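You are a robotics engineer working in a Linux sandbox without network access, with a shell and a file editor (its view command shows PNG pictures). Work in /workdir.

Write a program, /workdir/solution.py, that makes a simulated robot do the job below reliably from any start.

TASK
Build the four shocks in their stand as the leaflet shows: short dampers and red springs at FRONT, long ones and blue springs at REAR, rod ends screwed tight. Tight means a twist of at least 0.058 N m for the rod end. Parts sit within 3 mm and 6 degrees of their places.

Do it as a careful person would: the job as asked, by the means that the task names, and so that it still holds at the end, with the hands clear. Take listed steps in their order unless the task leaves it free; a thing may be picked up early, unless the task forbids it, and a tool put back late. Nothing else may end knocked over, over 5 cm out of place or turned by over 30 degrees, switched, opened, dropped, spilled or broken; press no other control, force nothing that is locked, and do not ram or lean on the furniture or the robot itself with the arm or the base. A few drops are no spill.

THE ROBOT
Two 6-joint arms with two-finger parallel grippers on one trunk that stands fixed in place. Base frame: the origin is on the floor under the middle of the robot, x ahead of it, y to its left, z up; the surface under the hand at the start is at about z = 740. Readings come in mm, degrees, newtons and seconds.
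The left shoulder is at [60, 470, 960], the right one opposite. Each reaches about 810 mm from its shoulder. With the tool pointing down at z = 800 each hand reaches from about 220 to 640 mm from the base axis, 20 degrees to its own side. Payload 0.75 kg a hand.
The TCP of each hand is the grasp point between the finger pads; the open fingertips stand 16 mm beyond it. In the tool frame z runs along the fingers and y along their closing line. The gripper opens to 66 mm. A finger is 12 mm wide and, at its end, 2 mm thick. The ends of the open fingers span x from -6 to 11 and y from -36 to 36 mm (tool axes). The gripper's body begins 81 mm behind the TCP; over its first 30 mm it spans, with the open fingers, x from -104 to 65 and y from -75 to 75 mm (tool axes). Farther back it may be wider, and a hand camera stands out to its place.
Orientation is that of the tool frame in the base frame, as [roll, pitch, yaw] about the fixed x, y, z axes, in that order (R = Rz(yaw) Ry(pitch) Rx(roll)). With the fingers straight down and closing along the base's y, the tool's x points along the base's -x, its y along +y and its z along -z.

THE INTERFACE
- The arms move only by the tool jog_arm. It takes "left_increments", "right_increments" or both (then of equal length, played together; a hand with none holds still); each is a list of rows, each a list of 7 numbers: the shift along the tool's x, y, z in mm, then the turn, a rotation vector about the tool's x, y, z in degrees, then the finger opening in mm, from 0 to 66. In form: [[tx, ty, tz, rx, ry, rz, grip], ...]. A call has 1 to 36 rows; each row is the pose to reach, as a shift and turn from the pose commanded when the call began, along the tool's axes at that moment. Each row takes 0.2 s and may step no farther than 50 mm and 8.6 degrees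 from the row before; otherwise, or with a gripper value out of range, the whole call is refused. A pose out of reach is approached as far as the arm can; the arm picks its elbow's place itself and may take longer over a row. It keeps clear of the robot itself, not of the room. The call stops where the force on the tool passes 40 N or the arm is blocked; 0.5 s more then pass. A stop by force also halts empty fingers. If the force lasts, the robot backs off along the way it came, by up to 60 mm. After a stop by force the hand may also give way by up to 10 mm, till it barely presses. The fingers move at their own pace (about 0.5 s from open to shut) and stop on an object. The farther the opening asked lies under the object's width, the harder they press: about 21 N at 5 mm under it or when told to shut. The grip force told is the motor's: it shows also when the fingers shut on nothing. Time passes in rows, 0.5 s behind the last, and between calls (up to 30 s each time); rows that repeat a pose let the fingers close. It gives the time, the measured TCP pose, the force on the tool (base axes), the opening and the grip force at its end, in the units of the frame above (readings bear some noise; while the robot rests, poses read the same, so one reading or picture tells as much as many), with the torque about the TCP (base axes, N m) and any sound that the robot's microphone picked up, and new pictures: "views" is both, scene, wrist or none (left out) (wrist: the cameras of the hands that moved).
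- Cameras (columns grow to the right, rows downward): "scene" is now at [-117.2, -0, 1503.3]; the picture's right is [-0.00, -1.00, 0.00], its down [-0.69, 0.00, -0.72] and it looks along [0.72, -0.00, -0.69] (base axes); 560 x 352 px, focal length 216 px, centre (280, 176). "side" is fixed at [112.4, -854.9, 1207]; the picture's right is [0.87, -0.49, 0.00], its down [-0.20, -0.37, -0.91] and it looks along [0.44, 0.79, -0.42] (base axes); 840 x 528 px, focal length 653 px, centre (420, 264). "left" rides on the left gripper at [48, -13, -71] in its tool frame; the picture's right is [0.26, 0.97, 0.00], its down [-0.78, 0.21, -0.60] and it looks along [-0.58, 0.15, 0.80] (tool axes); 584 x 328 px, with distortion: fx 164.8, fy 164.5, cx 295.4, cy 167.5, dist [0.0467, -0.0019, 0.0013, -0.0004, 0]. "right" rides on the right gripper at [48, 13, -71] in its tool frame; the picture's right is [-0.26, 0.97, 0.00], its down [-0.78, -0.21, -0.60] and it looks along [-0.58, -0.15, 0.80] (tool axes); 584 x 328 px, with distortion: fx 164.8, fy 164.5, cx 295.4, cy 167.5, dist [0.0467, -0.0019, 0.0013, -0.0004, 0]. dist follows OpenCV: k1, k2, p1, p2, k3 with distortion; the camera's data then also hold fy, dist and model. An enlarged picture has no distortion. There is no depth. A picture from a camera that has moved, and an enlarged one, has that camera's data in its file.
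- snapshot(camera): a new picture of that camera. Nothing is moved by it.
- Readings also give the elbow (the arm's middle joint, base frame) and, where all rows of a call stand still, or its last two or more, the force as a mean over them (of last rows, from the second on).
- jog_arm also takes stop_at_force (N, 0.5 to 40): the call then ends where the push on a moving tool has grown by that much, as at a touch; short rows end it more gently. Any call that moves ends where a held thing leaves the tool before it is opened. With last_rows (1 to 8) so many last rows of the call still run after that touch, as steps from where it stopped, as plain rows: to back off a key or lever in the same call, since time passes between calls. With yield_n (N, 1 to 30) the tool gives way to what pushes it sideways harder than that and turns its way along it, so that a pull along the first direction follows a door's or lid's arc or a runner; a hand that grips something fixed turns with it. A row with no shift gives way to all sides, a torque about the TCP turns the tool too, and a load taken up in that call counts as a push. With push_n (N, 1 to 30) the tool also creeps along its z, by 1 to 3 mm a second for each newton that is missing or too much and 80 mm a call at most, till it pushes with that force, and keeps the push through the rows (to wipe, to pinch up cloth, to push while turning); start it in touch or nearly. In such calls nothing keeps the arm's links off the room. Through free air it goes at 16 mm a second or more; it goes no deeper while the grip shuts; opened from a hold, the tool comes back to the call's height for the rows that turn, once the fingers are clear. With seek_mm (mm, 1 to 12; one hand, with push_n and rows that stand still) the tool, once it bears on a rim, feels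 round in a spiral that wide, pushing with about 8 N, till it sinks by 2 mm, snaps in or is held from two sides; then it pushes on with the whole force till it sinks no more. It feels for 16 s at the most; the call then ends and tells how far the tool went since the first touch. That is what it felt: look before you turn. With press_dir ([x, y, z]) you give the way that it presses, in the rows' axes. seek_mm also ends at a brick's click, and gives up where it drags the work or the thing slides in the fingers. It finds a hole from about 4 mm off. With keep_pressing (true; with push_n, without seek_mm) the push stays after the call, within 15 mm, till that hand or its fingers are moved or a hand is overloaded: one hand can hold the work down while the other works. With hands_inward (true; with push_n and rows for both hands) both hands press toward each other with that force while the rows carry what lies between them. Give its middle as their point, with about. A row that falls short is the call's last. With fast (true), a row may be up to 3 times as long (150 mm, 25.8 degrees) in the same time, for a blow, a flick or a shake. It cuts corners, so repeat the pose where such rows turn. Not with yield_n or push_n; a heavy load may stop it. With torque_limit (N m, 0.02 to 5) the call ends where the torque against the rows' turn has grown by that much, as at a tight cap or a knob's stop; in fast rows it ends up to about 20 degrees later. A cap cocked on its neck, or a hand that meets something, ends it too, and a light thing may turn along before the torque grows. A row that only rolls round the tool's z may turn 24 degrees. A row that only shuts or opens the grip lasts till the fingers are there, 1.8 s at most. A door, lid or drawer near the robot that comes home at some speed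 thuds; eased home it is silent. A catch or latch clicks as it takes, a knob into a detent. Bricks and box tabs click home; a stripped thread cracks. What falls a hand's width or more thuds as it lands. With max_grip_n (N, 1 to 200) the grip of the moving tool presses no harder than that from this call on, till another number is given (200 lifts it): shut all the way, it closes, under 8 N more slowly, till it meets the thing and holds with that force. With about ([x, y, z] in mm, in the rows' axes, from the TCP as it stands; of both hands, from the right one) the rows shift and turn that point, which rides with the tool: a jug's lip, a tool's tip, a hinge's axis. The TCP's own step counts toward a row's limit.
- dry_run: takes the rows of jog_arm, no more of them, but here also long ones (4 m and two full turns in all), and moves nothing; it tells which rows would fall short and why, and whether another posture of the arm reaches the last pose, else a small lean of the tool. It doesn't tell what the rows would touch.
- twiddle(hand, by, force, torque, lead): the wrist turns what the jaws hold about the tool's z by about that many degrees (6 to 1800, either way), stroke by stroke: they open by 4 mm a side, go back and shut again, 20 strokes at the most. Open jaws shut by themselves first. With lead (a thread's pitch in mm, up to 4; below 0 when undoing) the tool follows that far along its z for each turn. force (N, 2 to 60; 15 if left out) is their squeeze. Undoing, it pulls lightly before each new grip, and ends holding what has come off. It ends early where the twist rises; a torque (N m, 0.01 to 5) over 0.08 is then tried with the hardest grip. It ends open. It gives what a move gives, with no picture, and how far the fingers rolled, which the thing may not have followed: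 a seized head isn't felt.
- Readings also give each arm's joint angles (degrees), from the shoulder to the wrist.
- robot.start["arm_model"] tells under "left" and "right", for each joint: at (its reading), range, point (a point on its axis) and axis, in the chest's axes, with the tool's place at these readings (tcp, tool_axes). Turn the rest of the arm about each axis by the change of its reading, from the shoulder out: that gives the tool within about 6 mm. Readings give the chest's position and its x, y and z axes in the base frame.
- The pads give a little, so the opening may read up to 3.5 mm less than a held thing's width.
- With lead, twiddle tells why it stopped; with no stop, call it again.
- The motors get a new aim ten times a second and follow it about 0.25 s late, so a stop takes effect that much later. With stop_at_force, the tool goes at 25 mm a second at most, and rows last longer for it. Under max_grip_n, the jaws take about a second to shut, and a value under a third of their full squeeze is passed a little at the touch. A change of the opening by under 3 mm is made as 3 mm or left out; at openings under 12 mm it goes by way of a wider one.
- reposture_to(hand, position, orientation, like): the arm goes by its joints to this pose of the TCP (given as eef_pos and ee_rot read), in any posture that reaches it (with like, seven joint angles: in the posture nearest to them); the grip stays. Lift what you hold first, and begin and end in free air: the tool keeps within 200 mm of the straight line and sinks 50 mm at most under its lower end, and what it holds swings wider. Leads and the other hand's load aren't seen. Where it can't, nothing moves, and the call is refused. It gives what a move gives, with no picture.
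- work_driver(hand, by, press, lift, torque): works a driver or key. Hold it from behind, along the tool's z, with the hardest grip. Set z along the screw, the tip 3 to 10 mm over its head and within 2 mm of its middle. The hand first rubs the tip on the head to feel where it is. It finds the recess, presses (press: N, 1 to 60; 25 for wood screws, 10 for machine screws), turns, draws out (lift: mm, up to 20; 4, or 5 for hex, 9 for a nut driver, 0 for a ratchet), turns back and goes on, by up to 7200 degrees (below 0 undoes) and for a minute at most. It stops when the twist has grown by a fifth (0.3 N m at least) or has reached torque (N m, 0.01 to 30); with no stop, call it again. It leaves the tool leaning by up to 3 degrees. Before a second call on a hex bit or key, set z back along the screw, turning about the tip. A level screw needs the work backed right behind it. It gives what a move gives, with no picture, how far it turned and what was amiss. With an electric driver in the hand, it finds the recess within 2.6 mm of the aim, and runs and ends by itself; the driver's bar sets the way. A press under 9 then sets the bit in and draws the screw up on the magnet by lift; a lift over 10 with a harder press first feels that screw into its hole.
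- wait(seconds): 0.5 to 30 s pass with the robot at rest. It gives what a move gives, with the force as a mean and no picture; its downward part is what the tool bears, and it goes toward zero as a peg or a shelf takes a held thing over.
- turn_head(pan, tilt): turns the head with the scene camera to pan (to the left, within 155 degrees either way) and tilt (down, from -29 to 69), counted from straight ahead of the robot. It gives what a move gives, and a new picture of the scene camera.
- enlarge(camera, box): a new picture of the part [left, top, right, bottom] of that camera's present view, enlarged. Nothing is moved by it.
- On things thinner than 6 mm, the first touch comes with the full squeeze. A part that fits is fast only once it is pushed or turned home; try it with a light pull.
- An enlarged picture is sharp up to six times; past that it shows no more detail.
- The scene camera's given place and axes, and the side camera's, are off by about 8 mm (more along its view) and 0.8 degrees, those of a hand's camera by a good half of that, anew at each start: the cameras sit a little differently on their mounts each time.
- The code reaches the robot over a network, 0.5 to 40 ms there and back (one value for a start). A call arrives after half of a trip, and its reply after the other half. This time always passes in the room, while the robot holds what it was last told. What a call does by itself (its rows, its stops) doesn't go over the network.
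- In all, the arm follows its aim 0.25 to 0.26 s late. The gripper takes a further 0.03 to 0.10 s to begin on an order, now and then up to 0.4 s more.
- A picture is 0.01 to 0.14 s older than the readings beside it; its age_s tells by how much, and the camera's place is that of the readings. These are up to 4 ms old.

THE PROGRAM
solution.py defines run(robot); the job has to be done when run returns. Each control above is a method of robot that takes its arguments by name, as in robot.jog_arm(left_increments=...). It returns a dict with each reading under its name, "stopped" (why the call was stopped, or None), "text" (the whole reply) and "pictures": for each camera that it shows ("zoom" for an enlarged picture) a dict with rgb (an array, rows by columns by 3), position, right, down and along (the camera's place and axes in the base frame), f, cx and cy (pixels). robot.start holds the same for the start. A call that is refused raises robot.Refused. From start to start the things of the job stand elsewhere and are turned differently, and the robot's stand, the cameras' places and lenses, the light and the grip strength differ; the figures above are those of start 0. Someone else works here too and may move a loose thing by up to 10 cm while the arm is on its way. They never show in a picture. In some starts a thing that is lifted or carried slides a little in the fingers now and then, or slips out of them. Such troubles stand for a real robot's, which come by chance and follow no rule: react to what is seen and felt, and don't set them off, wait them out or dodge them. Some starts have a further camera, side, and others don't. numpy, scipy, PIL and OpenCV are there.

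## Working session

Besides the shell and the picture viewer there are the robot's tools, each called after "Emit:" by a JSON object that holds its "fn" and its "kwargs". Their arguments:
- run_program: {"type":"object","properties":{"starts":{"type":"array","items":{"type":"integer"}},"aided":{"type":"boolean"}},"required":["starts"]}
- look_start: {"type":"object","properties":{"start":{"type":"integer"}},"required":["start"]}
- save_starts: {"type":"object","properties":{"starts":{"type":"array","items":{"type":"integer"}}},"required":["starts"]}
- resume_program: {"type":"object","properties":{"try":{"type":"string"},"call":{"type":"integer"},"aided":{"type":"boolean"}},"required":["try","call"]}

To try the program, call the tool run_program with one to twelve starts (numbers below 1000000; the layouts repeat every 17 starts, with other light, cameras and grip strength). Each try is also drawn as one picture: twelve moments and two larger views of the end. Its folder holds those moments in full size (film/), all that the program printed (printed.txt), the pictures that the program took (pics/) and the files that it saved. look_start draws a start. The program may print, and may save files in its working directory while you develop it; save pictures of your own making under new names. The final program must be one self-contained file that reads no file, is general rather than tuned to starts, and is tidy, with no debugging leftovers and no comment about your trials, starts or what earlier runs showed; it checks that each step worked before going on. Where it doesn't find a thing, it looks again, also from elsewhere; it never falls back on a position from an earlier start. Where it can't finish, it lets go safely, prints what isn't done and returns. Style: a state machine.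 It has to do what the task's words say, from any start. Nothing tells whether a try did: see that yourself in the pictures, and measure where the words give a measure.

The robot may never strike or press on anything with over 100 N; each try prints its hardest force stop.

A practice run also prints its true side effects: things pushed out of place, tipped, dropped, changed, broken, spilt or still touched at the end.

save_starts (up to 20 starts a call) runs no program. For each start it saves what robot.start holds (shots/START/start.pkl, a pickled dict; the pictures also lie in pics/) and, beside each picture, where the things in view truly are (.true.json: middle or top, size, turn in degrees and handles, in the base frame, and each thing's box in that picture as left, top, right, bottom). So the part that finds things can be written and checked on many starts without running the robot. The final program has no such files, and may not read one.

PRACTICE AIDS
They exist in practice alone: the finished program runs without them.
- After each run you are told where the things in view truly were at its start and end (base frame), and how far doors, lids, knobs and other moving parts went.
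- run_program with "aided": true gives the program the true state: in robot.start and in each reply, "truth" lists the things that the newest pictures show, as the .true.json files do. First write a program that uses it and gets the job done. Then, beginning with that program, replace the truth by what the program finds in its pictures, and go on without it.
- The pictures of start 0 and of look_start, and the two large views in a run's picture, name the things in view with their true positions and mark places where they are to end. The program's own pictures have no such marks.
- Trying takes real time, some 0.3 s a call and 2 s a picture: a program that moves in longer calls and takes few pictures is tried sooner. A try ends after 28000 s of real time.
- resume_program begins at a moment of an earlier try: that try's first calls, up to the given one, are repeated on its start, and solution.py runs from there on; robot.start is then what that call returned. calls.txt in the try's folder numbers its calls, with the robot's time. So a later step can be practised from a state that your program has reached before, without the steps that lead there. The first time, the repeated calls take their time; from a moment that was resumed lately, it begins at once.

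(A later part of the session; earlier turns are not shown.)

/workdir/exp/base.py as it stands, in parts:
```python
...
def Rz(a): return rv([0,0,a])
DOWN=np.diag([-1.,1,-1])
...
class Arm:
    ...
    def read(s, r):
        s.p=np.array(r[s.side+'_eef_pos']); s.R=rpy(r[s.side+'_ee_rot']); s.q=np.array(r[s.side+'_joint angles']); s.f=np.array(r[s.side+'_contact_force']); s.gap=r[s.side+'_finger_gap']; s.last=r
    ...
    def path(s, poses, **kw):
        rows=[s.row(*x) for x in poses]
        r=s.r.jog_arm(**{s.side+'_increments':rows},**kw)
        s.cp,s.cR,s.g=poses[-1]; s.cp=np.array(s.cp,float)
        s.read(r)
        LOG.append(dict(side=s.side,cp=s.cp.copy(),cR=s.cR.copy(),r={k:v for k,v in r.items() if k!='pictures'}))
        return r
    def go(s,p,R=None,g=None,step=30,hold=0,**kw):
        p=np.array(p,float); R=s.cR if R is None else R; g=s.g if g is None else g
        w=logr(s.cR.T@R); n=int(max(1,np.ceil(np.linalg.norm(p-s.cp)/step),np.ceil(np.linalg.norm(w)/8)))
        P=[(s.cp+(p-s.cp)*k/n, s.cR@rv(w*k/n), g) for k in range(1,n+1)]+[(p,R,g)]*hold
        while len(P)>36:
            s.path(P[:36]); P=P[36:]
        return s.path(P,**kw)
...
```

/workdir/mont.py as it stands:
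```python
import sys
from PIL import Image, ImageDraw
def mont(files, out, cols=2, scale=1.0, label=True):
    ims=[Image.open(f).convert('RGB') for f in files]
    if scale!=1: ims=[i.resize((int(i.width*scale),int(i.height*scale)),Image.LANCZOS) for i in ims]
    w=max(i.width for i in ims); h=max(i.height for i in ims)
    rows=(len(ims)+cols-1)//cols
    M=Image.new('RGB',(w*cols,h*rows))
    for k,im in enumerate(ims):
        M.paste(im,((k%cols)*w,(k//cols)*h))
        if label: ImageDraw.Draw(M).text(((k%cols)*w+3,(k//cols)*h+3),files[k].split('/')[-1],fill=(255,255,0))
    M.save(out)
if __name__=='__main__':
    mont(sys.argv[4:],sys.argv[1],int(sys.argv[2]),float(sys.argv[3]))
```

```bash
cd /workdir; cat runs/003*/printed.txt | sed 's/  */ /g' | cut -c1-200
```

```text
clock: 2.0
left_eef_pos: [320.5, 150.1, 1049.2]
left_ee_rot: [179.6, -0.5, 179.9]
left_contact_force: [-1.5, 1.8, -1.3]
left_wrist_torque: [-0.04, -0.19, 0.02]
left_finger_gap: 66.0
left_grip_force: 0.2
left_joint angles: [50.8, 10.8, 0.0, 78.1, 0.1, 91.7, 50.7]
left_elbow: [133.1, 381.0, 1243.1]
right_eef_pos: [479.4, -101.5, 905.2]
right_ee_rot: [179.8, 0.0, 179.6]
right_contact_force: [-16.8, -14.2, -3.0]
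right_wrist_torque: [0.08, -0.24, -0.04]
right_finger_gap: 66.0
right_grip_force: 0.1
right_joint angles: [41.2, 46.4, 0.0, 47.2, 0.2, 86.3, 41.6]
right_elbow: [253.9, -300.0, 1123.8]
right joints allow a turn about the tool's z of: [130.0, -210.0]
chest position: [0.2, -0.1, 960.0]
chest axes: [[1.0, 0.0, 0.0], [0.0, 1.0, 0.0], [0.0, 0.0, 1.0]]
head pan, tilt: [0.0, 43.9]
 right cmd [ 480. -100. 900.] p-cmd [-0.6 -1.5 5.2] rot [ 0.2 -0. -0.4] q [41.2 46.4 0. 47.2 0.2 86.3 41.6] f [-16.8 -14.2 -3. ] gap 66.0 None 2.0
again right cmd [ 480. -100. 900.] p-cmd [ 0. -1. 4.6] rot [ 0.3 -0. -0.4] q [41.2 46.6 0. 46.9 0.3 86.3 41.5] f [-17.1 -14. -2.6] gap 66.0 None 2.7
wait right cmd [ 480. -100. 900.] p-cmd [ 0.4 -0.9 4.7] rot [ 0.4 -0. -0.4] q [41.2 46.7 0. 46.7 0.3 86.4 41.5] f [-12.8 -10.1 -2. ] gap 66.0 None 6.2
ax0 right cmd [ 481.5 -100. 900. ] p-cmd [ 0.2 -0.3 4.4] rot [ 0.3 -0. -0.3] q [41.2 47.3 0. 45.8 0.3 86.8 41.4] f [-17.5 -14.5 -3.4] gap 66.0 None 7.0
ax0 right cmd [ 483. -100. 900.] p-cmd [0.4 0.7 4.7] rot [ 0.3 -0. -0.3] q [41.1 47.8 0. 44.7 0.3 87.3 41.4] f [-17. -14.1 -2.9] gap 66.0 None 7.7
ax0 right cmd [ 484.5 -100. 900. ] p-cmd [0.2 0.2 3.8] rot [ 0.3 0.1 -0.3] q [41. 48.2 0. 44.1 0.3 87.6 41.3] f [-17.4 -14.9 -3.2] gap 66.0 None 8.4
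ax0 right cmd [ 486. -100. 900.] p-cmd [0.1 1. 4.4] rot [ 0.3 -0. -0.3] q [41. 48.6 0. 43.2 0.3 88.1 41.2] f [-17.3 -15.3 -3.4] gap 66.0 None 9.2
ax0 right cmd [ 487.5 -100. 900. ] p-cmd [1. 0.8 3.7] rot [ 0.3 -0. -0.3] q [40.8 49.2 0. 42.2 0.3 88.4 41. ] f [-18. -15.8 -3.6] gap 66.0 None 9.9
ax0 right cmd [ 489. -100. 900.] p-cmd [0.9 0.8 4.5] rot [ 0.3 -0. -0.3] q [40.7 49.6 0. 41.4 0.3 88.8 40.9] f [-18.4 -14.6 -2.9] gap 66.0 None 10.7
ax0 right cmd [ 490.5 -100. 900. ] p-cmd [0.8 0.7 3.8] rot [ 0.3 0.1 -0.3] q [40.6 50. 0. 40.7 0.3 89.2 40.8] f [-19.2 -15.3 -3.4] gap 66.0 None 11.4
ax0 right cmd [ 492. -100. 900.] p-cmd [0.5 0.6 3.8] rot [ 0.3 0.1 -0.3] q [40.5 50.4 0. 39.9 0.3 89.6 40.7] f [-18.9 -16.6 -2.7] gap 66.0 None 12.1
ax0 right cmd [ 490.5 -100. 900. ] p-cmd [2. 0.6 3.8] rot [ 0.3 0.1 -0.3] q [40.5 50.4 0. 39.9 0.3 89.6 40.7] f [-0.1 0.6 2.9] gap 66.0 None 12.8
ax0 right cmd [ 489. -100. 900.] p-cmd [ 2. -1. -2.3] rot [-0.1 0.5 -0.3] q [40.5 50.4 0. 41.1 0.3 89. 40.7] f [10.7 7.9 4. ] gap 66.0 None 13.6
ax0 right cmd [ 487.5 -100. 900. ] p-cmd [ 1.3 -1. -6.5] rot [-0.4 0.8 -0.2] q [40.6 50.4 0. 41.9 0.3 88.6 40.7] f [12.9 10.2 2.2] gap 66.0 None 14.3
ax0 right cmd [ 486. -100. 900.] p-cmd [ 1.1 -2.4 -11.9] rot [-0.7 1.3 -0.2] q [40.6 50.4 0. 43. 0.3 88.1 40.7] f [15. 13.8 1.6] gap 66.0 None 15.0
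ax0 right cmd [ 484.5 -100. 900. ] p-cmd [ 0.2 -2. -15.9] rot [-1. 1.6 -0.1] q [40.8 50.3 0. 43.8 0.3 87.7 40.9] f [18.3 16.1 0.6] gap 66.0 None 15.8
ax0 right cmd [ 483. -100. 900.] p-cmd [ -1.5 -1.9 -18.7] rot [-1. 1.6 0. ] q [41. 49.7 0. 45.6 0.3 86.6 41. ] f [20.4 17.2 -0.2] gap 66.0 None 16.5
ax0 right cmd [ 481.5 -100. 900. ] p-cmd [ -1.2 -1.5 -18.3] rot [-1. 1.6 0. ] q [41.1 49.5 0. 45.9 0.3 86.5 41.1] f [19.6 16.6 0.3] gap 66.0 None 17.2
ax0 right cmd [ 480. -100. 900.] p-cmd [ -0.7 -2.3 -17.9] rot [-1. 1.6 -0.1] q [41.2 49.1 0. 46.6 0.3 86.2 41.1] f [21. 17.2 -0.5] gap 66.0 None 18.0
ax0 right cmd [ 478.5 -100. 900. ] p-cmd [ -0.4 -1. -18.1] rot [-1. 1.5 -0.1] q [41.3 49. 0. 46.7 0.3 86.1 41.3] f [19.1 17.3 -0.5] gap 66.0 None 18.7
ax0 right cmd [ 477. -100. 900.] p-cmd [ -0.2 -1.2 -17.9] rot [-1.1 1.6 -0.1] q [41.4 48.8 0. 47.3 0.3 85.9 41.4] f [19.8 16.7 0.7] gap 66.0 None 19.4
ax0 right cmd [ 475.5 -100. 900. ] p-cmd [ -0.7 -1. -18.5] rot [-1.1 1.6 -0.1] q [41.6 48.3 0. 48.2 0.3 85.4 41.6] f [19.6 17.4 -0.3] gap 66.0 None 20.2
ax0 right cmd [ 474. -100. 900.] p-cmd [ 0. -1. -17.8] rot [-1. 1.5 -0.1] q [41.6 48. 0. 48.6 0.3 85.3 41.7] f [19.1 15.9 -1.2] gap 66.0 None 20.9
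ax0 right cmd [ 472.5 -100. 900. ] p-cmd [ -0.9 -1.6 -17.2] rot [-1. 1.5 -0.1] q [41.7 47.4 0. 49.7 0.3 84.7 41.7] f [18.6 15.4 -0.1] gap 66.0 None 21.6
ax0 right cmd [ 471. -100. 900.] p-cmd [ -1. -2. -17.5] rot [-1. 1.5 -0.1] q [41.8 47. 0. 50.5 0.3 84.4 41.8] f [18.9 16.4 -0.3] gap 66.0 None 22.4
ax0 right cmd [ 469.5 -100. 900. ] p-cmd [ -0.8 -1.1 -17.8] rot [-1.1 1.5 -0.1] q [42. 46.9 0. 50.7 0.3 84.3 42. ] f [18.4 17.3 -0.5] gap 66.0 None 23.1
ax0 right cmd [ 468. -100. 900.] p-cmd [ -1.5 -0.9 -17.7] rot [-1.1 1.5 -0.1] q [42.1 46.5 0. 51.4 0.3 84. 42.1] f [19.2 16.6 -0.6] gap 66.0 None 23.8
ax0 right cmd [ 469.5 -100. 900. ] p-cmd [ -3.1 -0.9 -17.5] rot [-1.1 1.5 -0.1] q [42.1 46.5 0. 51.5 0.3 84. 42.1] f [ 1.2 1.3 -4.8] gap 66.0 None 24.6
ax0 right cmd [ 471. -100. 900.] p-cmd [ -3.5 -0.2 -14.9] rot [-0.9 1.3 -0.1] q [42.1 46.4 0. 51. 0.3 84.2 42.1] f [-4.6 -3.4 -5.7] gap 66.0 None 25.3
ax0 right cmd [ 472.5 -100. 900. ] p-cmd [ -3. 0.6 -11.4] rot [-0.6 1. -0.1] q [42.1 46.4 0. 50.3 0.3 84.4 42.1] f [-7.5 -5.3 -5.7] gap 66.0 None 26.1
ax0 right cmd [ 474. -100. 900.] p-cmd [-2.9 0.8 -7.6] rot [-0.4 0.8 -0.2] q [42. 46.4 0. 49.6 0.3 84.9 42.1] f [-9.1 -6.3 -5.2] gap 66.0 None 26.8
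ax0 right cmd [ 475.5 -100. 900. ] p-cmd [-1.9 1.2 -3.5] rot [-0.1 0.4 -0.2] q [41.8 46.4 0. 48.8 0.3 85.2 42. ] f [-10.9 -8.5 -3.2] gap 66.0 None 27.5
ax0 right cmd [ 477. -100. 900.] p-cmd [-1.9 0.8 -1.9] rot [ 0. 0.3 -0.3] q [41.7 46.4 0. 48.5 0.2 85.3 41.9] f [-12.9 -10.9 -3.5] gap 66.0 None 28.2
ax0 right cmd [ 478.5 -100. 900. ] p-cmd [-1.8 1.4 2.3] rot [ 0.3 -0. -0.2] q [41.6 46.5 0. 47.7 0.2 85.7 41.8] f [-15.8 -13.3 -3.1] gap 66.0 None 29.0
ax0 right cmd [ 480. -100. 900.] p-cmd [-1.7 1.3 4.1] rot [ 0.4 -0.1 -0.2] q [41.5 46.5 0. 47.3 0.2 85.9 41.7] f [-16.4 -14.6 -2.6] gap 66.0 None 29.7
ax1 right cmd [480. -98.5 900. ] p-cmd [-0.8 0.1 4.3] rot [ 0.4 -0.2 -0.3] q [41.5 46.8 0. 46.6 0.2 86.2 41.7] f [-16.4 -14.9 -2.7] gap 66.0 None 30.4
ax1 right cmd [480. -97. 900.] p-cmd [-0.7 -1.3 4.4] rot [ 0.4 -0.2 -0.3] q [41.5 46.8 0. 46.6 0.2 86.2 41.7] f [-14.2 -13.3 -1.6] gap 66.0 None 31.2
ax1 right cmd [480. -95.5 900. ] p-cmd [ 0.7 -1.2 4.2] rot [ 0.5 -0.2 -0.2] q [41.5 47.5 0. 45.4 0.2 86.7 41.7] f [-17.2 -15.3 -2.7] gap 66.0 None 31.9
ax1 right cmd [480. -94. 900.] p-cmd [ 0.4 -1.2 4.9] rot [ 0.5 -0.2 -0.1] q [41.6 47.7 0. 44.8 0.2 87.1 41.7] f [-17.2 -14.9 -2.7] gap 66.0 None 32.6
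ax1 right cmd [480. -92.5 900. ] p-cmd [ 0.3 -0.4 5.1] rot [ 0.4 -0.1 -0.1] q [41.8 48.2 0. 43.8 0.2 87.7 41.8] f [-17.3 -15.9 -2.7] gap 66.0 None 33.4
ax1 right cmd [480. -91. 900.] p-cmd [ 1.1 -0.6 4. ] rot [ 0.4 -0.2 -0.1] q [41.9 48.8 0. 42.9 0.2 87.9 41.9] f [-17.7 -15.5 -3.2] gap 66.0 None 34.1
ax1 right cmd [480. -89.5 900. ] p-cmd [ 1.7 -0.5 3.3] rot [ 0.4 -0.2 -0.1] q [41.9 49.3 0. 42.1 0.2 88.2 41.9] f [-17. -16.2 -3.3] gap 66.0 None 34.8
ax1 right cmd [480. -88. 900.] p-cmd [ 1.3 -0.5 4. ] rot [ 0.5 -0.2 0. ] q [42.1 49.5 0. 41.6 0.2 88.5 42.1] f [-17.6 -15.3 -2.7] gap 66.0 None 35.6
ax1 right cmd [480. -89.5 900. ] p-cmd [1.3 1.2 3.9] rot [ 0.5 -0.2 0. ] q [42.1 49.5 0. 41.6 0.2 88.5 42.1] f [4.8 4.8 3.7] gap 66.0 None 36.3
ax1 right cmd [480. -91. 900.] p-cmd [0.7 2. 1.3] rot [ 0.3 0. -0. ] q [42.1 49.5 0. 42. 0.2 88.2 42.1] f [6.2 6.3 3.7] gap 66.0 None 37.0
ax1 right cmd [480. -92.5 900. ] p-cmd [-0.2 2.4 -1.3] rot [ 0. 0.3 -0.1] q [42.1 49.6 0. 42.5 0.2 88.1 42.1] f [8.8 8.4 3.4] gap 66.0 None 37.8
ax1 right cmd [480. -94. 900.] p-cmd [-1.2 1.8 -6.7] rot [-0.3 0.6 -0.2] q [42. 49.5 0. 43.6 0.2 87.6 42.1] f [12.1 12.7 2.5] gap 66.0 None 38.5
ax1 right cmd [480. -95.5 900. ] p-cmd [-0.7 1. -8.8] rot [-0.5 0.8 -0.2] q [41.8 49.5 0. 44. 0.2 87.5 41.9] f [13.6 12.8 1.9] gap 66.0 None 39.2
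ax1 right cmd [480. -97. 900.] p-cmd [-0.4 1.6 -9.2] rot [-0.5 0.9 -0.2] q [41.7 49.5 0. 44.1 0.2 87.4 41.9] f [12.2 11.3 1.5] gap 66.0 None 40.0
ax1 right cmd [480. -98.5 900. ] p-cmd [ -0.6 1.4 -13.1] rot [-0.8 1.1 -0.2] q [41.6 49.5 0. 44.9 0.2 87. 41.7] f [16.6 15.2 1.9] gap 66.0 None 40.7
ax1 right cmd [ 480. -100. 900.] p-cmd [ -0.8 1.5 -15.2] rot [-0.9 1.3 -0.3] q [41.5 49.5 0. 45.3 0.2 86.8 41.7] f [19. 16.7 0.2] gap 66.0 None 41.4
ax1 right cmd [ 480. -101.5 900. ] p-cmd [ -1.1 1. -17.6] rot [-1.1 1.5 -0.3] q [41.3 49.3 0. 46.1 0.2 86.5 41.5] f [19.1 17.5 -0.2] gap 66.0 None 42.3
ax1 right cmd [ 480. -103. 900.] p-cmd [ -1.7 1.2 -17.4] rot [-1.1 1.5 -0.2] q [41.3 48.9 0. 46.8 0.2 86.2 41.4] f [19.7 17.4 0.3] gap 66.0 None 43.0
ax1 right cmd [ 480. -104.5 900. ] p-cmd [ -1.5 0.8 -18. ] rot [-1.1 1.5 -0.2] q [41.1 48.6 0. 47.4 0.2 85.9 41.3] f [19.2 17.3 -0.8] gap 66.0 None 43.7
ax1 right cmd [ 480. -106. 900.] p-cmd [ -1.3 0.9 -17.7] rot [-1.1 1.6 -0.2] q [41. 48.5 0. 47.7 0.2 85.8 41.2] f [19.4 17.9 -0.3] gap 66.0 None 44.5
ax1 right cmd [ 480. -107.5 900. ] p-cmd [ -1.6 1.3 -16.8] rot [-1. 1.5 -0.2] q [40.9 47.9 0. 48.7 0.2 85.3 41. ] f [18.7 17.3 -0.7] gap 66.0 None 45.2
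ax1 right cmd [ 480. -109. 900.] p-cmd [ -2.5 0.8 -17. ] rot [-1.1 1.5 -0.2] q [40.8 47.4 0. 49.6 0.2 84.9 40.9] f [19. 16.8 -1.1] gap 66.0 None 46.0
ax1 right cmd [ 480. -110.5 900. ] p-cmd [ -1.8 1.4 -18.1] rot [-1.1 1.5 -0.2] q [40.7 47.4 0. 49.9 0.2 84.6 40.8] f [18.7 16.4 -0.1] gap 66.0 None 46.7
ax1 right cmd [ 480. -112. 900.] p-cmd [ -1.5 0.8 -18.1] rot [-1.1 1.5 -0.2] q [40.5 47.1 0. 50.3 0.2 84.4 40.7] f [18.5 17.2 -0.9] gap 66.0 None 47.4
ax1 right cmd [ 480. -110.5 900. ] p-cmd [ -1.6 -0.8 -18. ] rot [-1.1 1.5 -0.2] q [40.5 47.1 0. 50.4 0.2 84.4 40.7] f [12.5 10.9 -2.1] gap 66.0 None 48.1
ax1 right cmd [ 480. -109. 900.] p-cmd [ -1.4 -2. -17.2] rot [-1. 1.5 -0.2] q [40.6 47. 0. 50.3 0.2 84.4 40.7] f [-3.4 -2.2 -6.7] gap 66.0 None 48.9
ax1 right cmd [ 480. -107.5 900. ] p-cmd [ -2. -2.7 -16.8] rot [-1. 1.4 -0.1] q [40.7 47. 0. 50.3 0.2 84.4 40.7] f [ 5.2 3.7 -3. ] gap 66.0 None 49.6
ax1 right cmd [ 480. -106. 900.] p-cmd [ -1.6 -1.9 -13.2] rot [-0.7 1.1 0. ] q [40.8 47. 0. 49.6 0.2 84.7 40.7] f [-5.6 -4.6 -5.3] gap 66.0 None 50.4
ax1 right cmd [ 480. -104.5 900. ] p-cmd [-1.4 -1.3 -9.7] rot [-0.5 0.8 0. ] q [41. 47. 0. 49. 0.2 85. 40.9] f [-7.7 -6. -3.8] gap 66.0 None 51.1
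ax1 right cmd [ 480. -103. 900.] p-cmd [-0.9 -1.4 -7.2] rot [-0.3 0.6 0. ] q [41. 47. 0. 48.5 0.2 85.3 41. ] f [-9.3 -8.6 -4.3] gap 66.0 None 51.8
ax1 right cmd [ 480. -101.5 900. ] p-cmd [-1.3 -1.7 -5.8] rot [-0.2 0.5 0. ] q [41.2 47. 0. 48.2 0.2 85.4 41.1] f [-10.2 -9.4 -4.3] gap 66.0 None 52.5
ax1 right cmd [ 480. -100. 900.] p-cmd [-0.3 -1.3 -1.5] rot [-0. 0.2 -0. ] q [41.2 47. 0. 47.4 0.2 85.8 41.2] f [-12.9 -11.6 -3.9] gap 66.0 None 53.3
ax2 right cmd [ 480. -100. 901.5] p-cmd [ 0. -0.5 -0.4] rot [ 0.1 0.1 -0.1] q [41.3 47. 0. 46.9 0.2 86.2 41.3] f [-13.3 -12.7 -3.4] gap 66.0 None 54.0
ax2 right cmd [ 480. -100. 903.] p-cmd [-0.1 -0.5 -1.4] rot [ 0.1 0.1 -0. ] q [41.3 47. 0. 46.8 0.2 86.3 41.3] f [-10.8 -8. -2.5] gap 66.0 None 54.8
ax2 right cmd [ 480. -100. 904.5] p-cmd [-0.5 -0.8 -2.7] rot [-0. 0.3 -0. ] q [41.3 47. 0. 46.7 0.2 86.5 41.3] f [-12.7 -11.4 -4.5] gap 66.0 None 55.5
ax2 right cmd [ 480. -100. 906.] p-cmd [ 0.2 -0.2 -0.8] rot [ 0.1 0.1 -0. ] q [41.3 47. 0. 46. 0.2 87. 41.3] f [-14. -13. -4.2] gap 66.0 None 56.2
ax2 right cmd [ 480. -100. 907.5] p-cmd [0.1 0. 0.7] rot [ 0.1 0.1 -0. ] q [41.3 47. 0. 45.5 0.2 87.5 41.3] f [-14.5 -12.7 -3.2] gap 66.0 None 57.0
ax2 right cmd [ 480. -100. 909.] p-cmd [-0.3 -0.3 -0.3] rot [-0. 0.2 -0. ] q [41.3 47. 0. 45.3 0.2 87.8 41.3] f [-14.8 -12.9 -3.5] gap 66.0 None 57.7
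ax2 right cmd [ 480. -100. 910.5] p-cmd [-0.3 -0.6 -1.9] rot [-0. 0.3 -0. ] q [41.3 47.1 0. 45.3 0.2 87.9 41.3] f [-11.5 -10.2 -2.8] gap 66.0 None 58.4
ax2 right cmd [ 480. -100. 912.] p-cmd [-0.1 -0.5 -1.7] rot [-0. 0.2 -0. ] q [41.3 47.1 0. 45. 0.2 88.2 41.3] f [-13.4 -12.6 -3. ] gap 66.0 None 59.2
ax2 right cmd [ 480. -100. 910.5] p-cmd [ 0. -0.4 -0.1] rot [-0. 0.2 -0. ] q [41.3 47.1 0. 44.9 0.2 88.2 41.3] f [-9.2 -8.1 -1.4] gap 66.0 None 59.9
ax2 right cmd [ 480. -100. 909.] p-cmd [0.4 0.1 0.9] rot [ 0.2 0.1 -0. ] q [41.3 47.1 0. 45.1 0.2 87.9 41.3] f [8.1 6.2 3.4] gap 66.0 None 60.6
ax2 right cmd [ 480. -100. 907.5] p-cmd [0.6 0. 0.8] rot [ 0.2 0.1 -0. ] q [41.3 47.1 0. 45.4 0.2 87.6 41.3] f [5.1 3.5 3.6] gap 66.0 None 61.4
ax2 right cmd [ 480. -100. 906.] p-cmd [-0.3 -0.3 -0.8] rot [ 0.1 0.2 -0.1] q [41.3 47.1 0. 46. 0.2 87.1 41.3] f [10.2 7.4 3.6] gap 66.0 None 62.1
ax2 right cmd [ 480. -100. 904.5] p-cmd [-0.2 -0.2 -0.6] rot [ 0.1 0.1 -0.1] q [41.3 47.1 0. 46.2 0.2 86.8 41.3] f [8.7 7.3 3.8] gap 66.0 None 62.8
ax2 right cmd [ 480. -100. 903.] p-cmd [0.1 0.1 0.8] rot [ 0.2 0.1 -0.1] q [41.3 47.1 0. 46.2 0.2 86.7 41.3] f [3.5 2.5 2.1] gap 66.0 None 63.6
ax2 right cmd [ 480. -100. 901.5] p-cmd [0.2 0.3 2.2] rot [ 0.2 -0. -0.1] q [41.3 47.1 0. 46.3 0.2 86.6 41.3] f [-0.2 -0.9 2.8] gap 66.0 None 64.3
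ax2 right cmd [ 480. -100. 900.] p-cmd [0.6 0.5 3.4] rot [ 0.3 -0.1 -0.1] q [41.3 47.1 0. 46.3 0.2 86.5 41.3] f [ 0.3 -0.6 3. ] gap 66.0 None 65.0
ax2 right cmd [ 480. -100. 898.5] p-cmd [0.8 0.8 4.1] rot [ 0.4 -0.2 0. ] q [41.3 47.1 0. 46.4 0.2 86.2 41.3] f [4.9 4.2 3.6] gap 66.0 None 65.8
ax2 right cmd [ 480. -100. 897.] p-cmd [0.7 0.8 3.7] rot [ 0.3 -0.1 0. ] q [41.3 47.1 0. 46.8 0.2 85.8 41.3] f [5.2 4.5 3.6] gap 66.0 None 66.5
ax2 right cmd [ 480. -100. 895.5] p-cmd [-0.3 -0.2 0.5] rot [ 0.2 0.1 -0. ] q [41.3 47.1 0. 47.7 0.2 85.2 41.3] f [7.6 6.6 3.5] gap 66.0 None 67.2
ax2 right cmd [ 480. -100. 894.] p-cmd [-0.3 0. 1.2] rot [ 0.2 -0. -0.1] q [41.3 47.1 0. 47.8 0.2 85. 41.3] f [2. 0.1 3.2] gap 66.0 None 68.0
ax2 right cmd [ 480. -100. 892.5] p-cmd [-0.1 0.3 2.2] rot [ 0.2 -0. -0.1] q [41.4 47.1 0. 47.9 0.2 84.8 41.4] f [6.8 4.7 4.1] gap 66.0 None 68.7
ax2 right cmd [ 480. -100. 891.] p-cmd [-0.1 0.4 3.6] rot [ 0.3 -0.1 -0.1] q [41.4 47.1 0. 47.9 0.2 84.8 41.4] f [-1. -2.3 1.8] gap 66.0 None 69.4
ax2 right cmd [ 480. -100. 889.5] p-cmd [0.3 0.7 4.9] rot [ 0.3 -0.2 -0.1] q [41.4 47.1 0. 47.9 0.2 84.6 41.4] f [0. 0. 2.1] gap 66.0 None 70.2
ax2 right cmd [ 480. -100. 888.] p-cmd [0.6 1.2 6.1] rot [ 0.5 -0.3 -0.1] q [41.4 47.1 0. 47.9 0.2 84.4 41.4] f [-2.5 -1. 3.8] gap 66.0 None 70.9
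ax2 right cmd [ 480. -100. 889.5] p-cmd [0.6 1.3 4.4] rot [ 0.5 -0.3 -0.1] q [41.4 47.1 0. 48. 0.2 84.4 41.4] f [-6.3 -5.5 0.2] gap 66.0 None 71.6
ax2 right cmd [ 480. -100. 891.] p-cmd [0.6 1.2 2.8] rot [ 0.4 -0.3 -0.1] q [41.4 47.2 0. 47.9 0.2 84.4 41.4] f [-8.5 -7.7 -1.7] gap 66.0 None 72.4
ax2 right cmd [ 480. -100. 892.5] p-cmd [0.3 1. 1.2] rot [ 0.4 -0.2 -0.1] q [41.4 47.2 0. 47.9 0.2 84.6 41.4] f [-4.1 -3.9 -0.6] gap 66.0 None 73.1
ax2 right cmd [ 480. -100. 894.] p-cmd [-0.3 0.5 -0.1] rot [ 0.2 -0. -0.1] q [41.4 47.2 0. 47.9 0.2 84.8 41.4] f [-2.3 -3.2 -0.4] gap 66.0 None 73.8
ax2 right cmd [ 480. -100. 895.5] p-cmd [-1.1 -0.3 -1. ] rot [ 0. 0.2 -0.1] q [41.4 47.2 0. 47.8 0.2 85.2 41.4] f [-13.2 -12.3 -4. ] gap 66.0 None 74.6
ax2 right cmd [ 480. -100. 897.] p-cmd [-0.6 0. -0.2] rot [ 0.1 0.1 -0.1] q [41.4 47.2 0. 47.4 0.2 85.5 41.4] f [-13.8 -11.7 -4. ] gap 66.0 None 75.3
ax2 right cmd [ 480. -100. 898.5] p-cmd [-0.6 0. -1.3] rot [ 0.1 0.2 -0.1] q [41.4 47.2 0. 47.3 0.2 85.6 41.4] f [-5.3 -4.5 -1.1] gap 66.0 None 76.0
ax2 right cmd [ 480. -100. 900.] p-cmd [-0.9 -0.2 -2.8] rot [ 0. 0.2 -0.1] q [41.4 47.2 0. 47.3 0.2 85.8 41.4] f [-6.9 -6.3 -2. ] gap 66.0 None 76.8
24.211030960083008
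```

```bash
cd /workdir; cat > exp/kin.py <<'E'
import numpy as np
from scipy.spatial.transform import Rotation as Rot
def rpy(a): return Rot.from_euler('xyz', a, degrees=True).as_matrix()
def rv(v): return Rot.from_rotvec(np.radians(v)).as_matrix()
def logr(R): return np.degrees(Rot.from_matrix(R).as_rotvec())
J=[0,1,3,4,5,6]
class Kin:
    def __init__(s,start,side):
        m=start['arm_model'][side]; c=np.array(start['chest position'])
        s.at=np.array(m['at'])[J]; s.pt=np.array(m['point'])[J]+c; s.ax=np.array(m['axis'])[J]; s.ax/=np.linalg.norm(s.ax,axis=1)[:,None]
        s.tcp=np.array(m['tcp'])+c; s.R=Rot.from_matrix(np.array(m['tool_axes']).T).as_matrix(); s.rng=np.array(m['range'])[J]
    def fk(s,q,jac=False):
        R=np.eye(3); t=np.zeros(3); A=[];P=[]
        for i in range(6):
            A.append(R@s.ax[i]); P.append(R@s.pt[i]+t)
            Ri=rv(s.ax[i]*(q[i]-s.at[i])); t=t+R@(s.pt[i]-Ri@s.pt[i]); R=R@Ri
        p=R@s.tcp+t; Rt=R@s.R
        if jac:
            A=np.array(A);P=np.array(P)
            return p,Rt,np.vstack([np.cross(A,p-P).T*np.pi/180,A.T])
        return p,Rt
    def ik(s,p,R,q):
        q=np.array(q,float)
        for k in range(30):
            a,B,Jm=s.fk(q,True); e=np.r_[p-a,logr(R@B.T)]
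            if np.abs(e).max()<1e-4: break
            d=np.linalg.solve(Jm.T@Jm+1e-6*np.eye(6),Jm.T@e); q+=d*min(1,15/np.abs(d).max())
        return q
E
cat > exp/an1.py <<'E'
import pickle,sys,numpy as np
sys.path.insert(0,'exp')
from kin import *
np.set_printoptions(precision=2,suppress=True,linewidth=200)
st=pickle.load(open('shots/0/start.pkl','rb')); K=Kin(st,'right')
L=pickle.load(open('runs/003_start0/log.pkl','rb'))
Q=[];C=[];M=[]
for l in L:
    r=l['r']; q=np.array(r['right_joint angles'])[J]
    qm=K.ik(np.array(r['right_eef_pos']),rpy(r['right_ee_rot']),q); qc=K.ik(l['cp'],l['cR'],q)
    Q.append(q);C.append(qc);M.append(qm)
Q,C,M=map(np.array,(Q,C,M))
print('ik - read',(M-Q).mean(0),(M-Q).std(0))
np.save('/tmp/cm.npy',np.array([C,M]))
import cv2
def plot(series,fn,h=130,w=1000):
    im=np.full((h*len(series),w,3),255,np.uint8)
    for k,ss in enumerate(series):
        lo=min(x.min() for x in ss);hi=max(x.max() for x in ss)
        for x,c in zip(ss,[(255,0,0),(0,0,255),(0,150,0)]):
            pts=np.c_[np.linspace(60,w-5,len(x)),k*h+5+(h-10)*(hi-x)/(hi-lo+1e-9)].astype(np.int32)
            cv2.polylines(im,[pts],False,c,1,cv2.LINE_AA)
        cv2.putText(im,'%.2f'%hi,(0,k*h+15),0,.4,(0,0,0));cv2.putText(im,'%.2f'%lo,(0,k*h+h-5),0,.4,(0,0,0))
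    cv2.imwrite(fn,im)
plot([[C[:,j],M[:,j]] for j in range(6)],'v/a.png')
print((M-C).min(0),(M-C).max(0))
# stand positions
for s in range(17):
    st=pickle.load(open(f'shots/{s}/start.pkl','rb')); p=st['pictures']['side']; im=p['rgb'].astype(float)
    r,g,b=im[...,0],im[...,1],im[...,2]
    out=[]
    for m in ((r>2.2*g)&(r>2.2*b)&(r>130),(b>2*r)&(b>1.25*g)&(b>120)):
        m=cv2.morphologyEx(m.astype(np.uint8),cv2.MORPH_OPEN,np.ones((4,4)))
        n,lab,stt,cen=cv2.connectedComponentsWithStats(m)
        best=None
        for i in range(1,n):
            d=p['along']+p['right']*(cen[i,0]-p['cx'])/p['f']+p['down']*(cen[i,1]-p['cy'])/p['f']
            P=p['position']+d*(762-p['position'][2])/d[2]
            v=im[lab==i].max(1).mean()
            if P[0]<620 and stt[i,4]>60 and (best is None or v>best[0]): best=(v,P[:2].round(0))
        out.append(best and best[1])
    print(s,out,st['chest position'],st['left_eef_pos'],st['right_eef_pos'],p['position'],st['pictures']['right']['f'],st['pictures']['scene']['f'])
E
python3 exp/an1.py
```

```text
ik - read [ 0.01 -0.02  0.03 -0.   -0.02  0.02] [0.03 0.05 0.09 0.04 0.07 0.05]
[-0.37 -1.01 -1.75  0.09 -0.56 -0.22] [0.18 2.5  1.05 0.32 1.09 0.4 ]
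0 [array([506.,  13.]), array([ 506., -100.])] [0.2, -0.1, 960.0] [320.8, 150.4, 1049.0] [336.2, -110.4, 1010.6] [ 112.4 -854.9 1207. ] 164.8 216.2
1 [array([504.,  92.]), array([503., -22.])] [-0.0, 0.0, 960.1] [352.9, 224.5, 1074.0] [352.3, -32.2, 1004.6] [ 145.   778.9 1182.2] 164.8 223.7
2 [array([509., 110.]), array([510.,  -2.])] [0.1, 0.1, 960.1] [375.7, 184.6, 1015.4] [343.9, -84.3, 984.9] [ 192.8 -748.  1218. ] 164.8 240.5
3 [array([558.,  36.]), array([560., -72.])] [-0.1, -0.1, 960.1] [427.5, 279.9, 990.8] [332.9, -120.3, 995.8] [ 111.4 -827.4 1070.3] 164.8 259.8
4 [array([510., 103.]), array([509.,  -8.])] [0.0, 0.2, 959.8] [388.2, 359.3, 1031.0] [347.8, -64.9, 1021.3] [  87.5 -756.9 1147.1] 164.8 221.5
5 [array([502., 155.]), array([498.,  43.])] [-0.2, 0.1, 959.9] [449.6, 395.4, 1032.2] [353.5, -11.5, 955.6] [  23.   825.2 1066.7] 164.8 255.8
6 [array([506.,  53.]), array([505., -58.])] [0.1, 0.1, 960.0] [407.6, 323.8, 1058.6] [283.3, -64.8, 1058.4] [ 390.1 -839.3 1071.6] 164.8 224.2
7 [array([504.,  98.]), array([504., -17.])] [-0.0, 0.1, 960.1] [421.4, 321.0, 1050.2] [286.9, -40.8, 1051.8] [ 217.2  794.  1080. ] 164.8 232.2
8 [array([494.,  84.]), array([495., -23.])] [0.1, -0.1, 960.1] [446.7, 285.6, 993.0] [342.7, -87.0, 980.2] [  76.1 -747.9 1067.9] 164.8 243.3
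9 [array([504., 112.]), array([505.,  -1.])] [-0.0, -0.1, 960.1] [373.9, 310.9, 1068.9] [289.6, -21.9, 1052.9] [ 122.5 -670.3 1187.3] 164.8 266.0
10 [array([499.,  98.]), array([500., -13.])] [0.0, -0.0, 960.0] [353.8, 223.1, 982.5] [331.5, -123.4, 1027.8] [  85.2 -742.7 1186.8] 164.8 215.3
11 [array([526., -20.]), array([ 527., -135.])] [-0.0, -0.0, 959.8] [353.1, 224.6, 1033.8] [277.8, -83.8, 1068.3] [ 197.8  737.9 1129.6] 164.8 233.9
12 [array([501.,  62.]), array([501., -51.])] [-0.1, 0.0, 960.1] [308.9, 174.4, 1087.3] [275.6, -89.9, 1075.1] [  99.3 -785.2 1133. ] 164.8 261.6
13 [array([519.,  82.]), array([518., -35.])] [-0.0, -0.1, 960.3] [307.8, 175.9, 1058.8] [374.8, -186.2, 1001.1] [ 173.8 -771.3 1082.3] 164.8 215.0
14 [None, array([517., -65.])] [-0.1, 0.2, 959.9] [306.5, 179.0, 1072.1] [336.4, -109.4, 1026.5] [  237.2 -1181.7  1206.3] 164.8 260.1
15 [array([487.,  14.]), array([485., -94.])] [-0.0, 0.1, 960.1] [382.7, 227.3, 1027.1] [393.4, -141.7, 957.5] [ 206.6  762.4 1164.6] 164.8 268.6
16 [array([514.,  66.]), array([513., -50.])] [-0.0, -0.1, 959.9] [311.5, 169.2, 1056.5] [284.2, -57.2, 1033.1] [  35.2 -715.2 1131.2] 164.8 267.5
```

View /workdir/v/a.png

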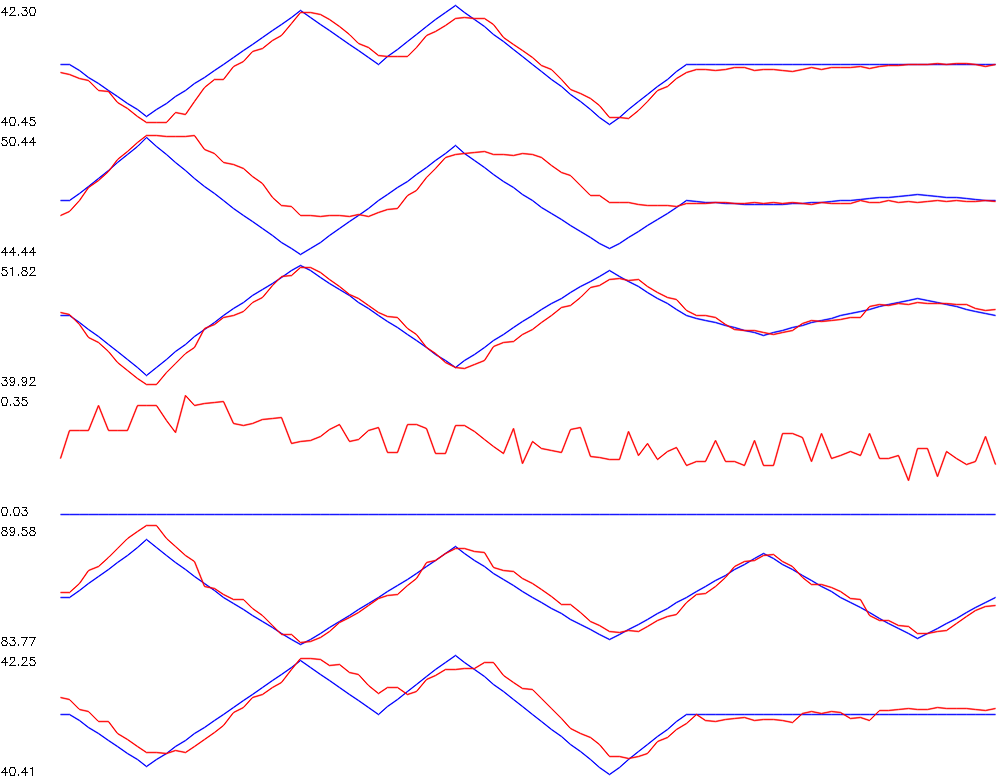

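```bash
cd /workdir; cat exp/base.py > solution.py; cat >> solution.py <<'E'
def tool(az,tilt): return Rz(az)@rv([0,-tilt,0])@DOWN
def run(robot):
    t=time.time()
    A=Arm(robot,'right'); B=Arm(robot,'left')
    A.go([400,-200,920],DOWN)
    F=[]
    for k in range(14):
        A.go(A.cp); F.append(np.r_[A.p,A.f])
    for k in range(6):
        A.read(robot.wait(seconds=1)); F.append(np.r_[A.p,A.f])
    np.save('null.npy',F)
    D=[]
    B.go([300,350,1050],DOWN)
    for H,sg in((A,-1),(B,1)):
        for (x,y,z,az,tl) in [(400,200,900,0,0),(400,200,900,60,0),(400,200,900,-40,0),(330,0,900,50,0),(330,0,880,50,30),(420,60,920,45,30),(480,30,950,45,35),(450,300,940,20,20),(300,350,900,20,0),(300,350,900,20,35),(300,350,900,-20,35),(300,350,900,70,35),(300,350,1050,0,0)]:
            r=H.go([x,sg*y,z+(30 if sg>0 else 0)],tool(-sg*az,tl),hold=2,views='wrist')
            D.append(dict(side=H.side,r=r))
    pickle.dump(D,open('D.pkl','wb'))
    print(t,time.time()-t)
E
```

```text
(no output)
```

Emit:
{"fn": "run_program", "kwargs": {"starts": [0,3,5]}}

```text
start 0: the program ran to its end; ended at 86 s after 48 calls; force stops 0; side effects: none; picture: runs/004_start0/film.png
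truly, at the start (base frame, mm): short damper middle [596.0, 191.0, 801.0], turned -100.0 degrees; red spring middle [484.0, 225.0, 769.0], turned -122.0 degrees; spring cup middle [481.0, -481.0, 747.0], turned -16.0 degrees; short damper middle [597.0, 287.0, 801.0], turned -93.0 degrees; red spring middle [359.0, 242.0, 769.0], turned -51.0 degrees; spring cup middle [553.0, -74.0, 747.0], turned 103.0 degrees; long damper middle [596.0, 239.0, 809.0], turned -86.0 degrees; blue spring middle [400.0, 164.0, 777.0], turned 67.0 degrees; spring cup middle [305.0, -265.0, 747.0], turned -77.0 degrees; long damper middle [595.0, 143.0, 809.0], turned -79.0 degrees; blue spring middle [509.0, 155.0, 777.0], turned 105.0 degrees; spring cup middle [447.0, -57.0, 747.0], turned -5.0 degrees; rod end middle [545.0, -289.0, 766.0], turned -97.0 degrees; rod end middle [549.0, -331.0, 766.0], turned -87.0 degrees; rod end middle [553.0, -372.0, 766.0], turned -77.0 degrees; rod end middle [579.0, -476.0, 745.0], turned -148.0 degrees
truly, at the end (base frame, mm): short damper middle [596.0, 191.0, 801.0], turned -100.0 degrees; red spring middle [484.0, 225.0, 769.0], turned -122.0 degrees; spring cup middle [481.0, -481.0, 747.0], turned -16.0 degrees; short damper middle [597.0, 287.0, 801.0], turned -93.0 degrees; red spring middle [359.0, 242.0, 769.0], turned -51.0 degrees; spring cup middle [553.0, -74.0, 747.0], turned 103.0 degrees; long damper middle [596.0, 239.0, 809.0], turned -86.0 degrees; blue spring middle [400.0, 164.0, 777.0], turned 67.0 degrees; spring cup middle [305.0, -265.0, 747.0], turned -77.0 degrees; long damper middle [595.0, 143.0, 809.0], turned -79.0 degrees; blue spring middle [509.0, 155.0, 777.0], turned 105.0 degrees; spring cup middle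 [447.0, -57.0, 747.0], turned -5.0 degrees; rod end middle [545.0, -289.0, 766.0], turned -97.0 degrees; rod end middle [549.0, -331.0, 766.0], turned -87.0 degrees; rod end middle [553.0, -372.0, 766.0], turned -77.0 degrees; rod end middle [579.0, -476.0, 745.0], turned -148.0 degrees
1798387808.2734299 27.710148096084595

start 3: the program ran to its end; ended at 85 s after 48 calls; force stops 0; side effects: none; picture: runs/004_start3/film.png
truly, at the start (base frame, mm): short damper middle [605.0, 248.0, 801.0], turned -100.0 degrees; red spring middle [645.0, 128.0, 769.0], turned -111.0 degrees; spring cup middle [712.0, -239.0, 747.0], turned 115.0 degrees; short damper middle [606.0, 344.0, 801.0], turned -93.0 degrees; red spring middle [503.0, 310.0, 769.0], turned 16.0 degrees; spring cup middle [496.0, 50.0, 747.0], turned 97.0 degrees; long damper middle [605.0, 296.0, 809.0], turned -86.0 degrees; blue spring middle [425.0, 101.0, 777.0], turned 51.0 degrees; spring cup middle [389.0, -129.0, 747.0], turned 166.0 degrees; long damper middle [604.0, 200.0, 809.0], turned -79.0 degrees; blue spring middle [468.0, 249.0, 777.0], turned 110.0 degrees; spring cup middle [518.0, -366.0, 747.0], turned 93.0 degrees; rod end middle [573.0, -176.0, 766.0], turned -80.0 degrees; rod end middle [597.0, -200.0, 759.0], turned 76.0 degrees; rod end middle [631.0, -299.0, 759.0], turned -52.0 degrees; rod end middle [625.0, -433.0, 745.0], turned 135.0 degrees
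truly, at the end (base frame, mm): short damper middle [605.0, 248.0, 801.0], turned -100.0 degrees; red spring middle [645.0, 128.0, 769.0], turned -111.0 degrees; spring cup middle [712.0, -239.0, 747.0], turned 115.0 degrees; short damper middle [606.0, 344.0, 801.0], turned -93.0 degrees; red spring middle [503.0, 310.0, 769.0], turned 16.0 degrees; spring cup middle [496.0, 50.0, 747.0], turned 97.0 degrees; long damper middle [605.0, 296.0, 809.0], turned -86.0 degrees; blue spring middle [425.0, 101.0, 777.0], turned 51.0 degrees; spring cup middle [389.0, -129.0, 747.0], turned 166.0 degrees; long damper middle [604.0, 200.0, 809.0], turned -79.0 degrees; blue spring middle [468.0, 249.0, 777.0], turned 110.0 degrees; spring cup middle [518.0, -366.0, 747.0], turned 93.0 degrees; rod end middle [573.0, -176.0, 766.0], turned -80.0 degrees; rod end middle [597.0, -200.0, 759.0], turned 76.0 degrees; rod end middle [631.0, -299.0, 759.0], turned -52.0 degrees; rod end middle [625.0, -433.0, 745.0], turned 135.0 degrees
1798387808.2718875 27.389045000076294

start 5: the program ran to its end; ended at 86 s after 48 calls; force stops 0; side effects: none; picture: runs/004_start5/film.png
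truly, at the start (base frame, mm): short damper middle [585.0, 357.0, 801.0], turned -91.0 degrees; red spring middle [439.0, 236.0, 769.0], turned 78.0 degrees; spring cup middle [498.0, -60.0, 747.0], turned 93.0 degrees; short damper middle [572.0, 452.0, 801.0], turned -84.0 degrees; red spring middle [377.0, 372.0, 769.0], turned -39.0 degrees; spring cup middle [476.0, -146.0, 747.0], turned 128.0 degrees; long damper middle [578.0, 405.0, 809.0], turned -77.0 degrees; blue spring middle [391.0, 185.0, 777.0], turned 170.0 degrees; spring cup middle [326.0, 25.0, 747.0], turned 74.0 degrees; long damper middle [591.0, 310.0, 809.0], turned -70.0 degrees; blue spring middle [471.0, 393.0, 777.0], turned 84.0 degrees; spring cup middle [409.0, 54.0, 747.0], turned 172.0 degrees; rod end middle [586.0, -134.0, 766.0], turned -98.0 degrees; rod end middle [589.0, -176.0, 766.0], turned -88.0 degrees; rod end middle [592.0, -218.0, 766.0], turned -78.0 degrees; rod end middle [595.0, -260.0, 766.0], turned -68.0 degrees
truly, at the end (base frame, mm): short damper middle [585.0, 357.0, 801.0], turned -91.0 degrees; red spring middle [439.0, 236.0, 769.0], turned 78.0 degrees; spring cup middle [498.0, -60.0, 747.0], turned 93.0 degrees; short damper middle [572.0, 452.0, 801.0], turned -84.0 degrees; red spring middle [377.0, 372.0, 769.0], turned -39.0 degrees; spring cup middle [476.0, -146.0, 747.0], turned 128.0 degrees; long damper middle [578.0, 405.0, 809.0], turned -77.0 degrees; blue spring middle [391.0, 185.0, 777.0], turned 170.0 degrees; spring cup middle [326.0, 25.0, 747.0], turned 74.0 degrees; long damper middle [591.0, 310.0, 809.0], turned -70.0 degrees; blue spring middle [471.0, 393.0, 777.0], turned 84.0 degrees; spring cup middle [409.0, 54.0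, 747.0], turned 172.0 degrees; rod end middle [586.0, -134.0, 766.0], turned -98.0 degrees; rod end middle [589.0, -176.0, 766.0], turned -88.0 degrees; rod end middle [592.0, -218.0, 766.0], turned -78.0 degrees; rod end middle [595.0, -260.0, 766.0], turned -68.0 degrees
1798387808.2449496 27.381133317947388
```

```bash
cd /workdir; ls runs; cat runs/00[4-9]*/printed.txt; python3 -c "
import numpy as np,glob
np.set_printoptions(precision=1,suppress=True,linewidth=200)
print(np.load(sorted(glob.glob('runs/*/null.npy'))[0]).T)"
```

```text
002_start0
003_start0
004_start0
004_start3
004_start5
1798387808.2734299 27.710148096084595
1798387808.2718875 27.389045000076294
1798387808.2449496 27.381133317947388
[[ 401.   401.   400.9  400.9  400.8  400.8  400.7  400.7  400.7  400.6  400.6  400.6  400.6  400.5  400.5  400.5  400.5  400.5  400.5  400.5]
 [-199.8 -199.8 -199.9 -200.  -200.  -200.1 -200.2 -200.3 -200.3 -200.6 -200.6 -200.7 -200.7 -200.8 -200.8 -200.9 -201.  -201.  -201.  -201.1]
 [ 918.2  918.2  918.1  918.   918.   917.9  917.9  917.9  917.8  917.8  917.8  917.8  917.7  917.7  917.7  917.8  917.8  917.8  917.9  917.9]
 [   7.     6.1    5.9    5.1    5.4    5.9    6.3    4.5    4.6    4.     4.4    4.6    3.6    3.4    2.9    2.9    2.     2.5    2.8    2.7]
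 [   6.6    4.7    4.1    4.9    4.3    5.1    5.6    5.2    4.2    4.6    4.2    4.     3.7    3.9    3.3    2.1    2.5    2.8    2.3    1.2]
 [   2.2    0.6    0.8    0.9    0.8    1.9    0.6    0.3    0.6    0.7    0.9    0.     0.7    0.    -0.2    0.4   -0.2   -0.2   -0.7    0.1]]
```

```bash
cd /workdir; ls runs/004_start0/pics/*.png | head -12; R=runs/004_start3/pics; python3 mont.py v/a.png 2 1 $R/001_right.png $R/005_right.png $R/006_right.png $R/010_right.png $R/018_left.png $R/021_left.png
```

```text
runs/004_start0/pics/000_left.png
runs/004_start0/pics/000_right.png
runs/004_start0/pics/000_scene.png
runs/004_start0/pics/000_side.png
runs/004_start0/pics/027_right.png
runs/004_start0/pics/028_right.png
runs/004_start0/pics/029_right.png
runs/004_start0/pics/031_right.png
runs/004_start0/pics/032_right.png
runs/004_start0/pics/034_right.png
runs/004_start0/pics/035_right.png
runs/004_start0/pics/036_right.pngTraceback (most recent call last):
  File "/workdir/mont.py", line 14, in <module>
    mont(sys.argv[4:],sys.argv[1],int(sys.argv[2]),float(sys.argv[3]))
    ~~~~^^^^^^^^^^^^^^^^^^^^^^^^^^^^^^^^^^^^^^^^^^^^^^^^^^^^^^^^^^^^^^
  File "/workdir/mont.py", line 4, in mont
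    ims=[Image.open(f).convert('RGB') for f in files]
         ~~~~~~~~~~^^^
    fp = builtins.open(filename, "rb")
FileNotFoundError: [Errno 2] No such file or directory: 'runs/004_start3/pics/001_right.png'
```

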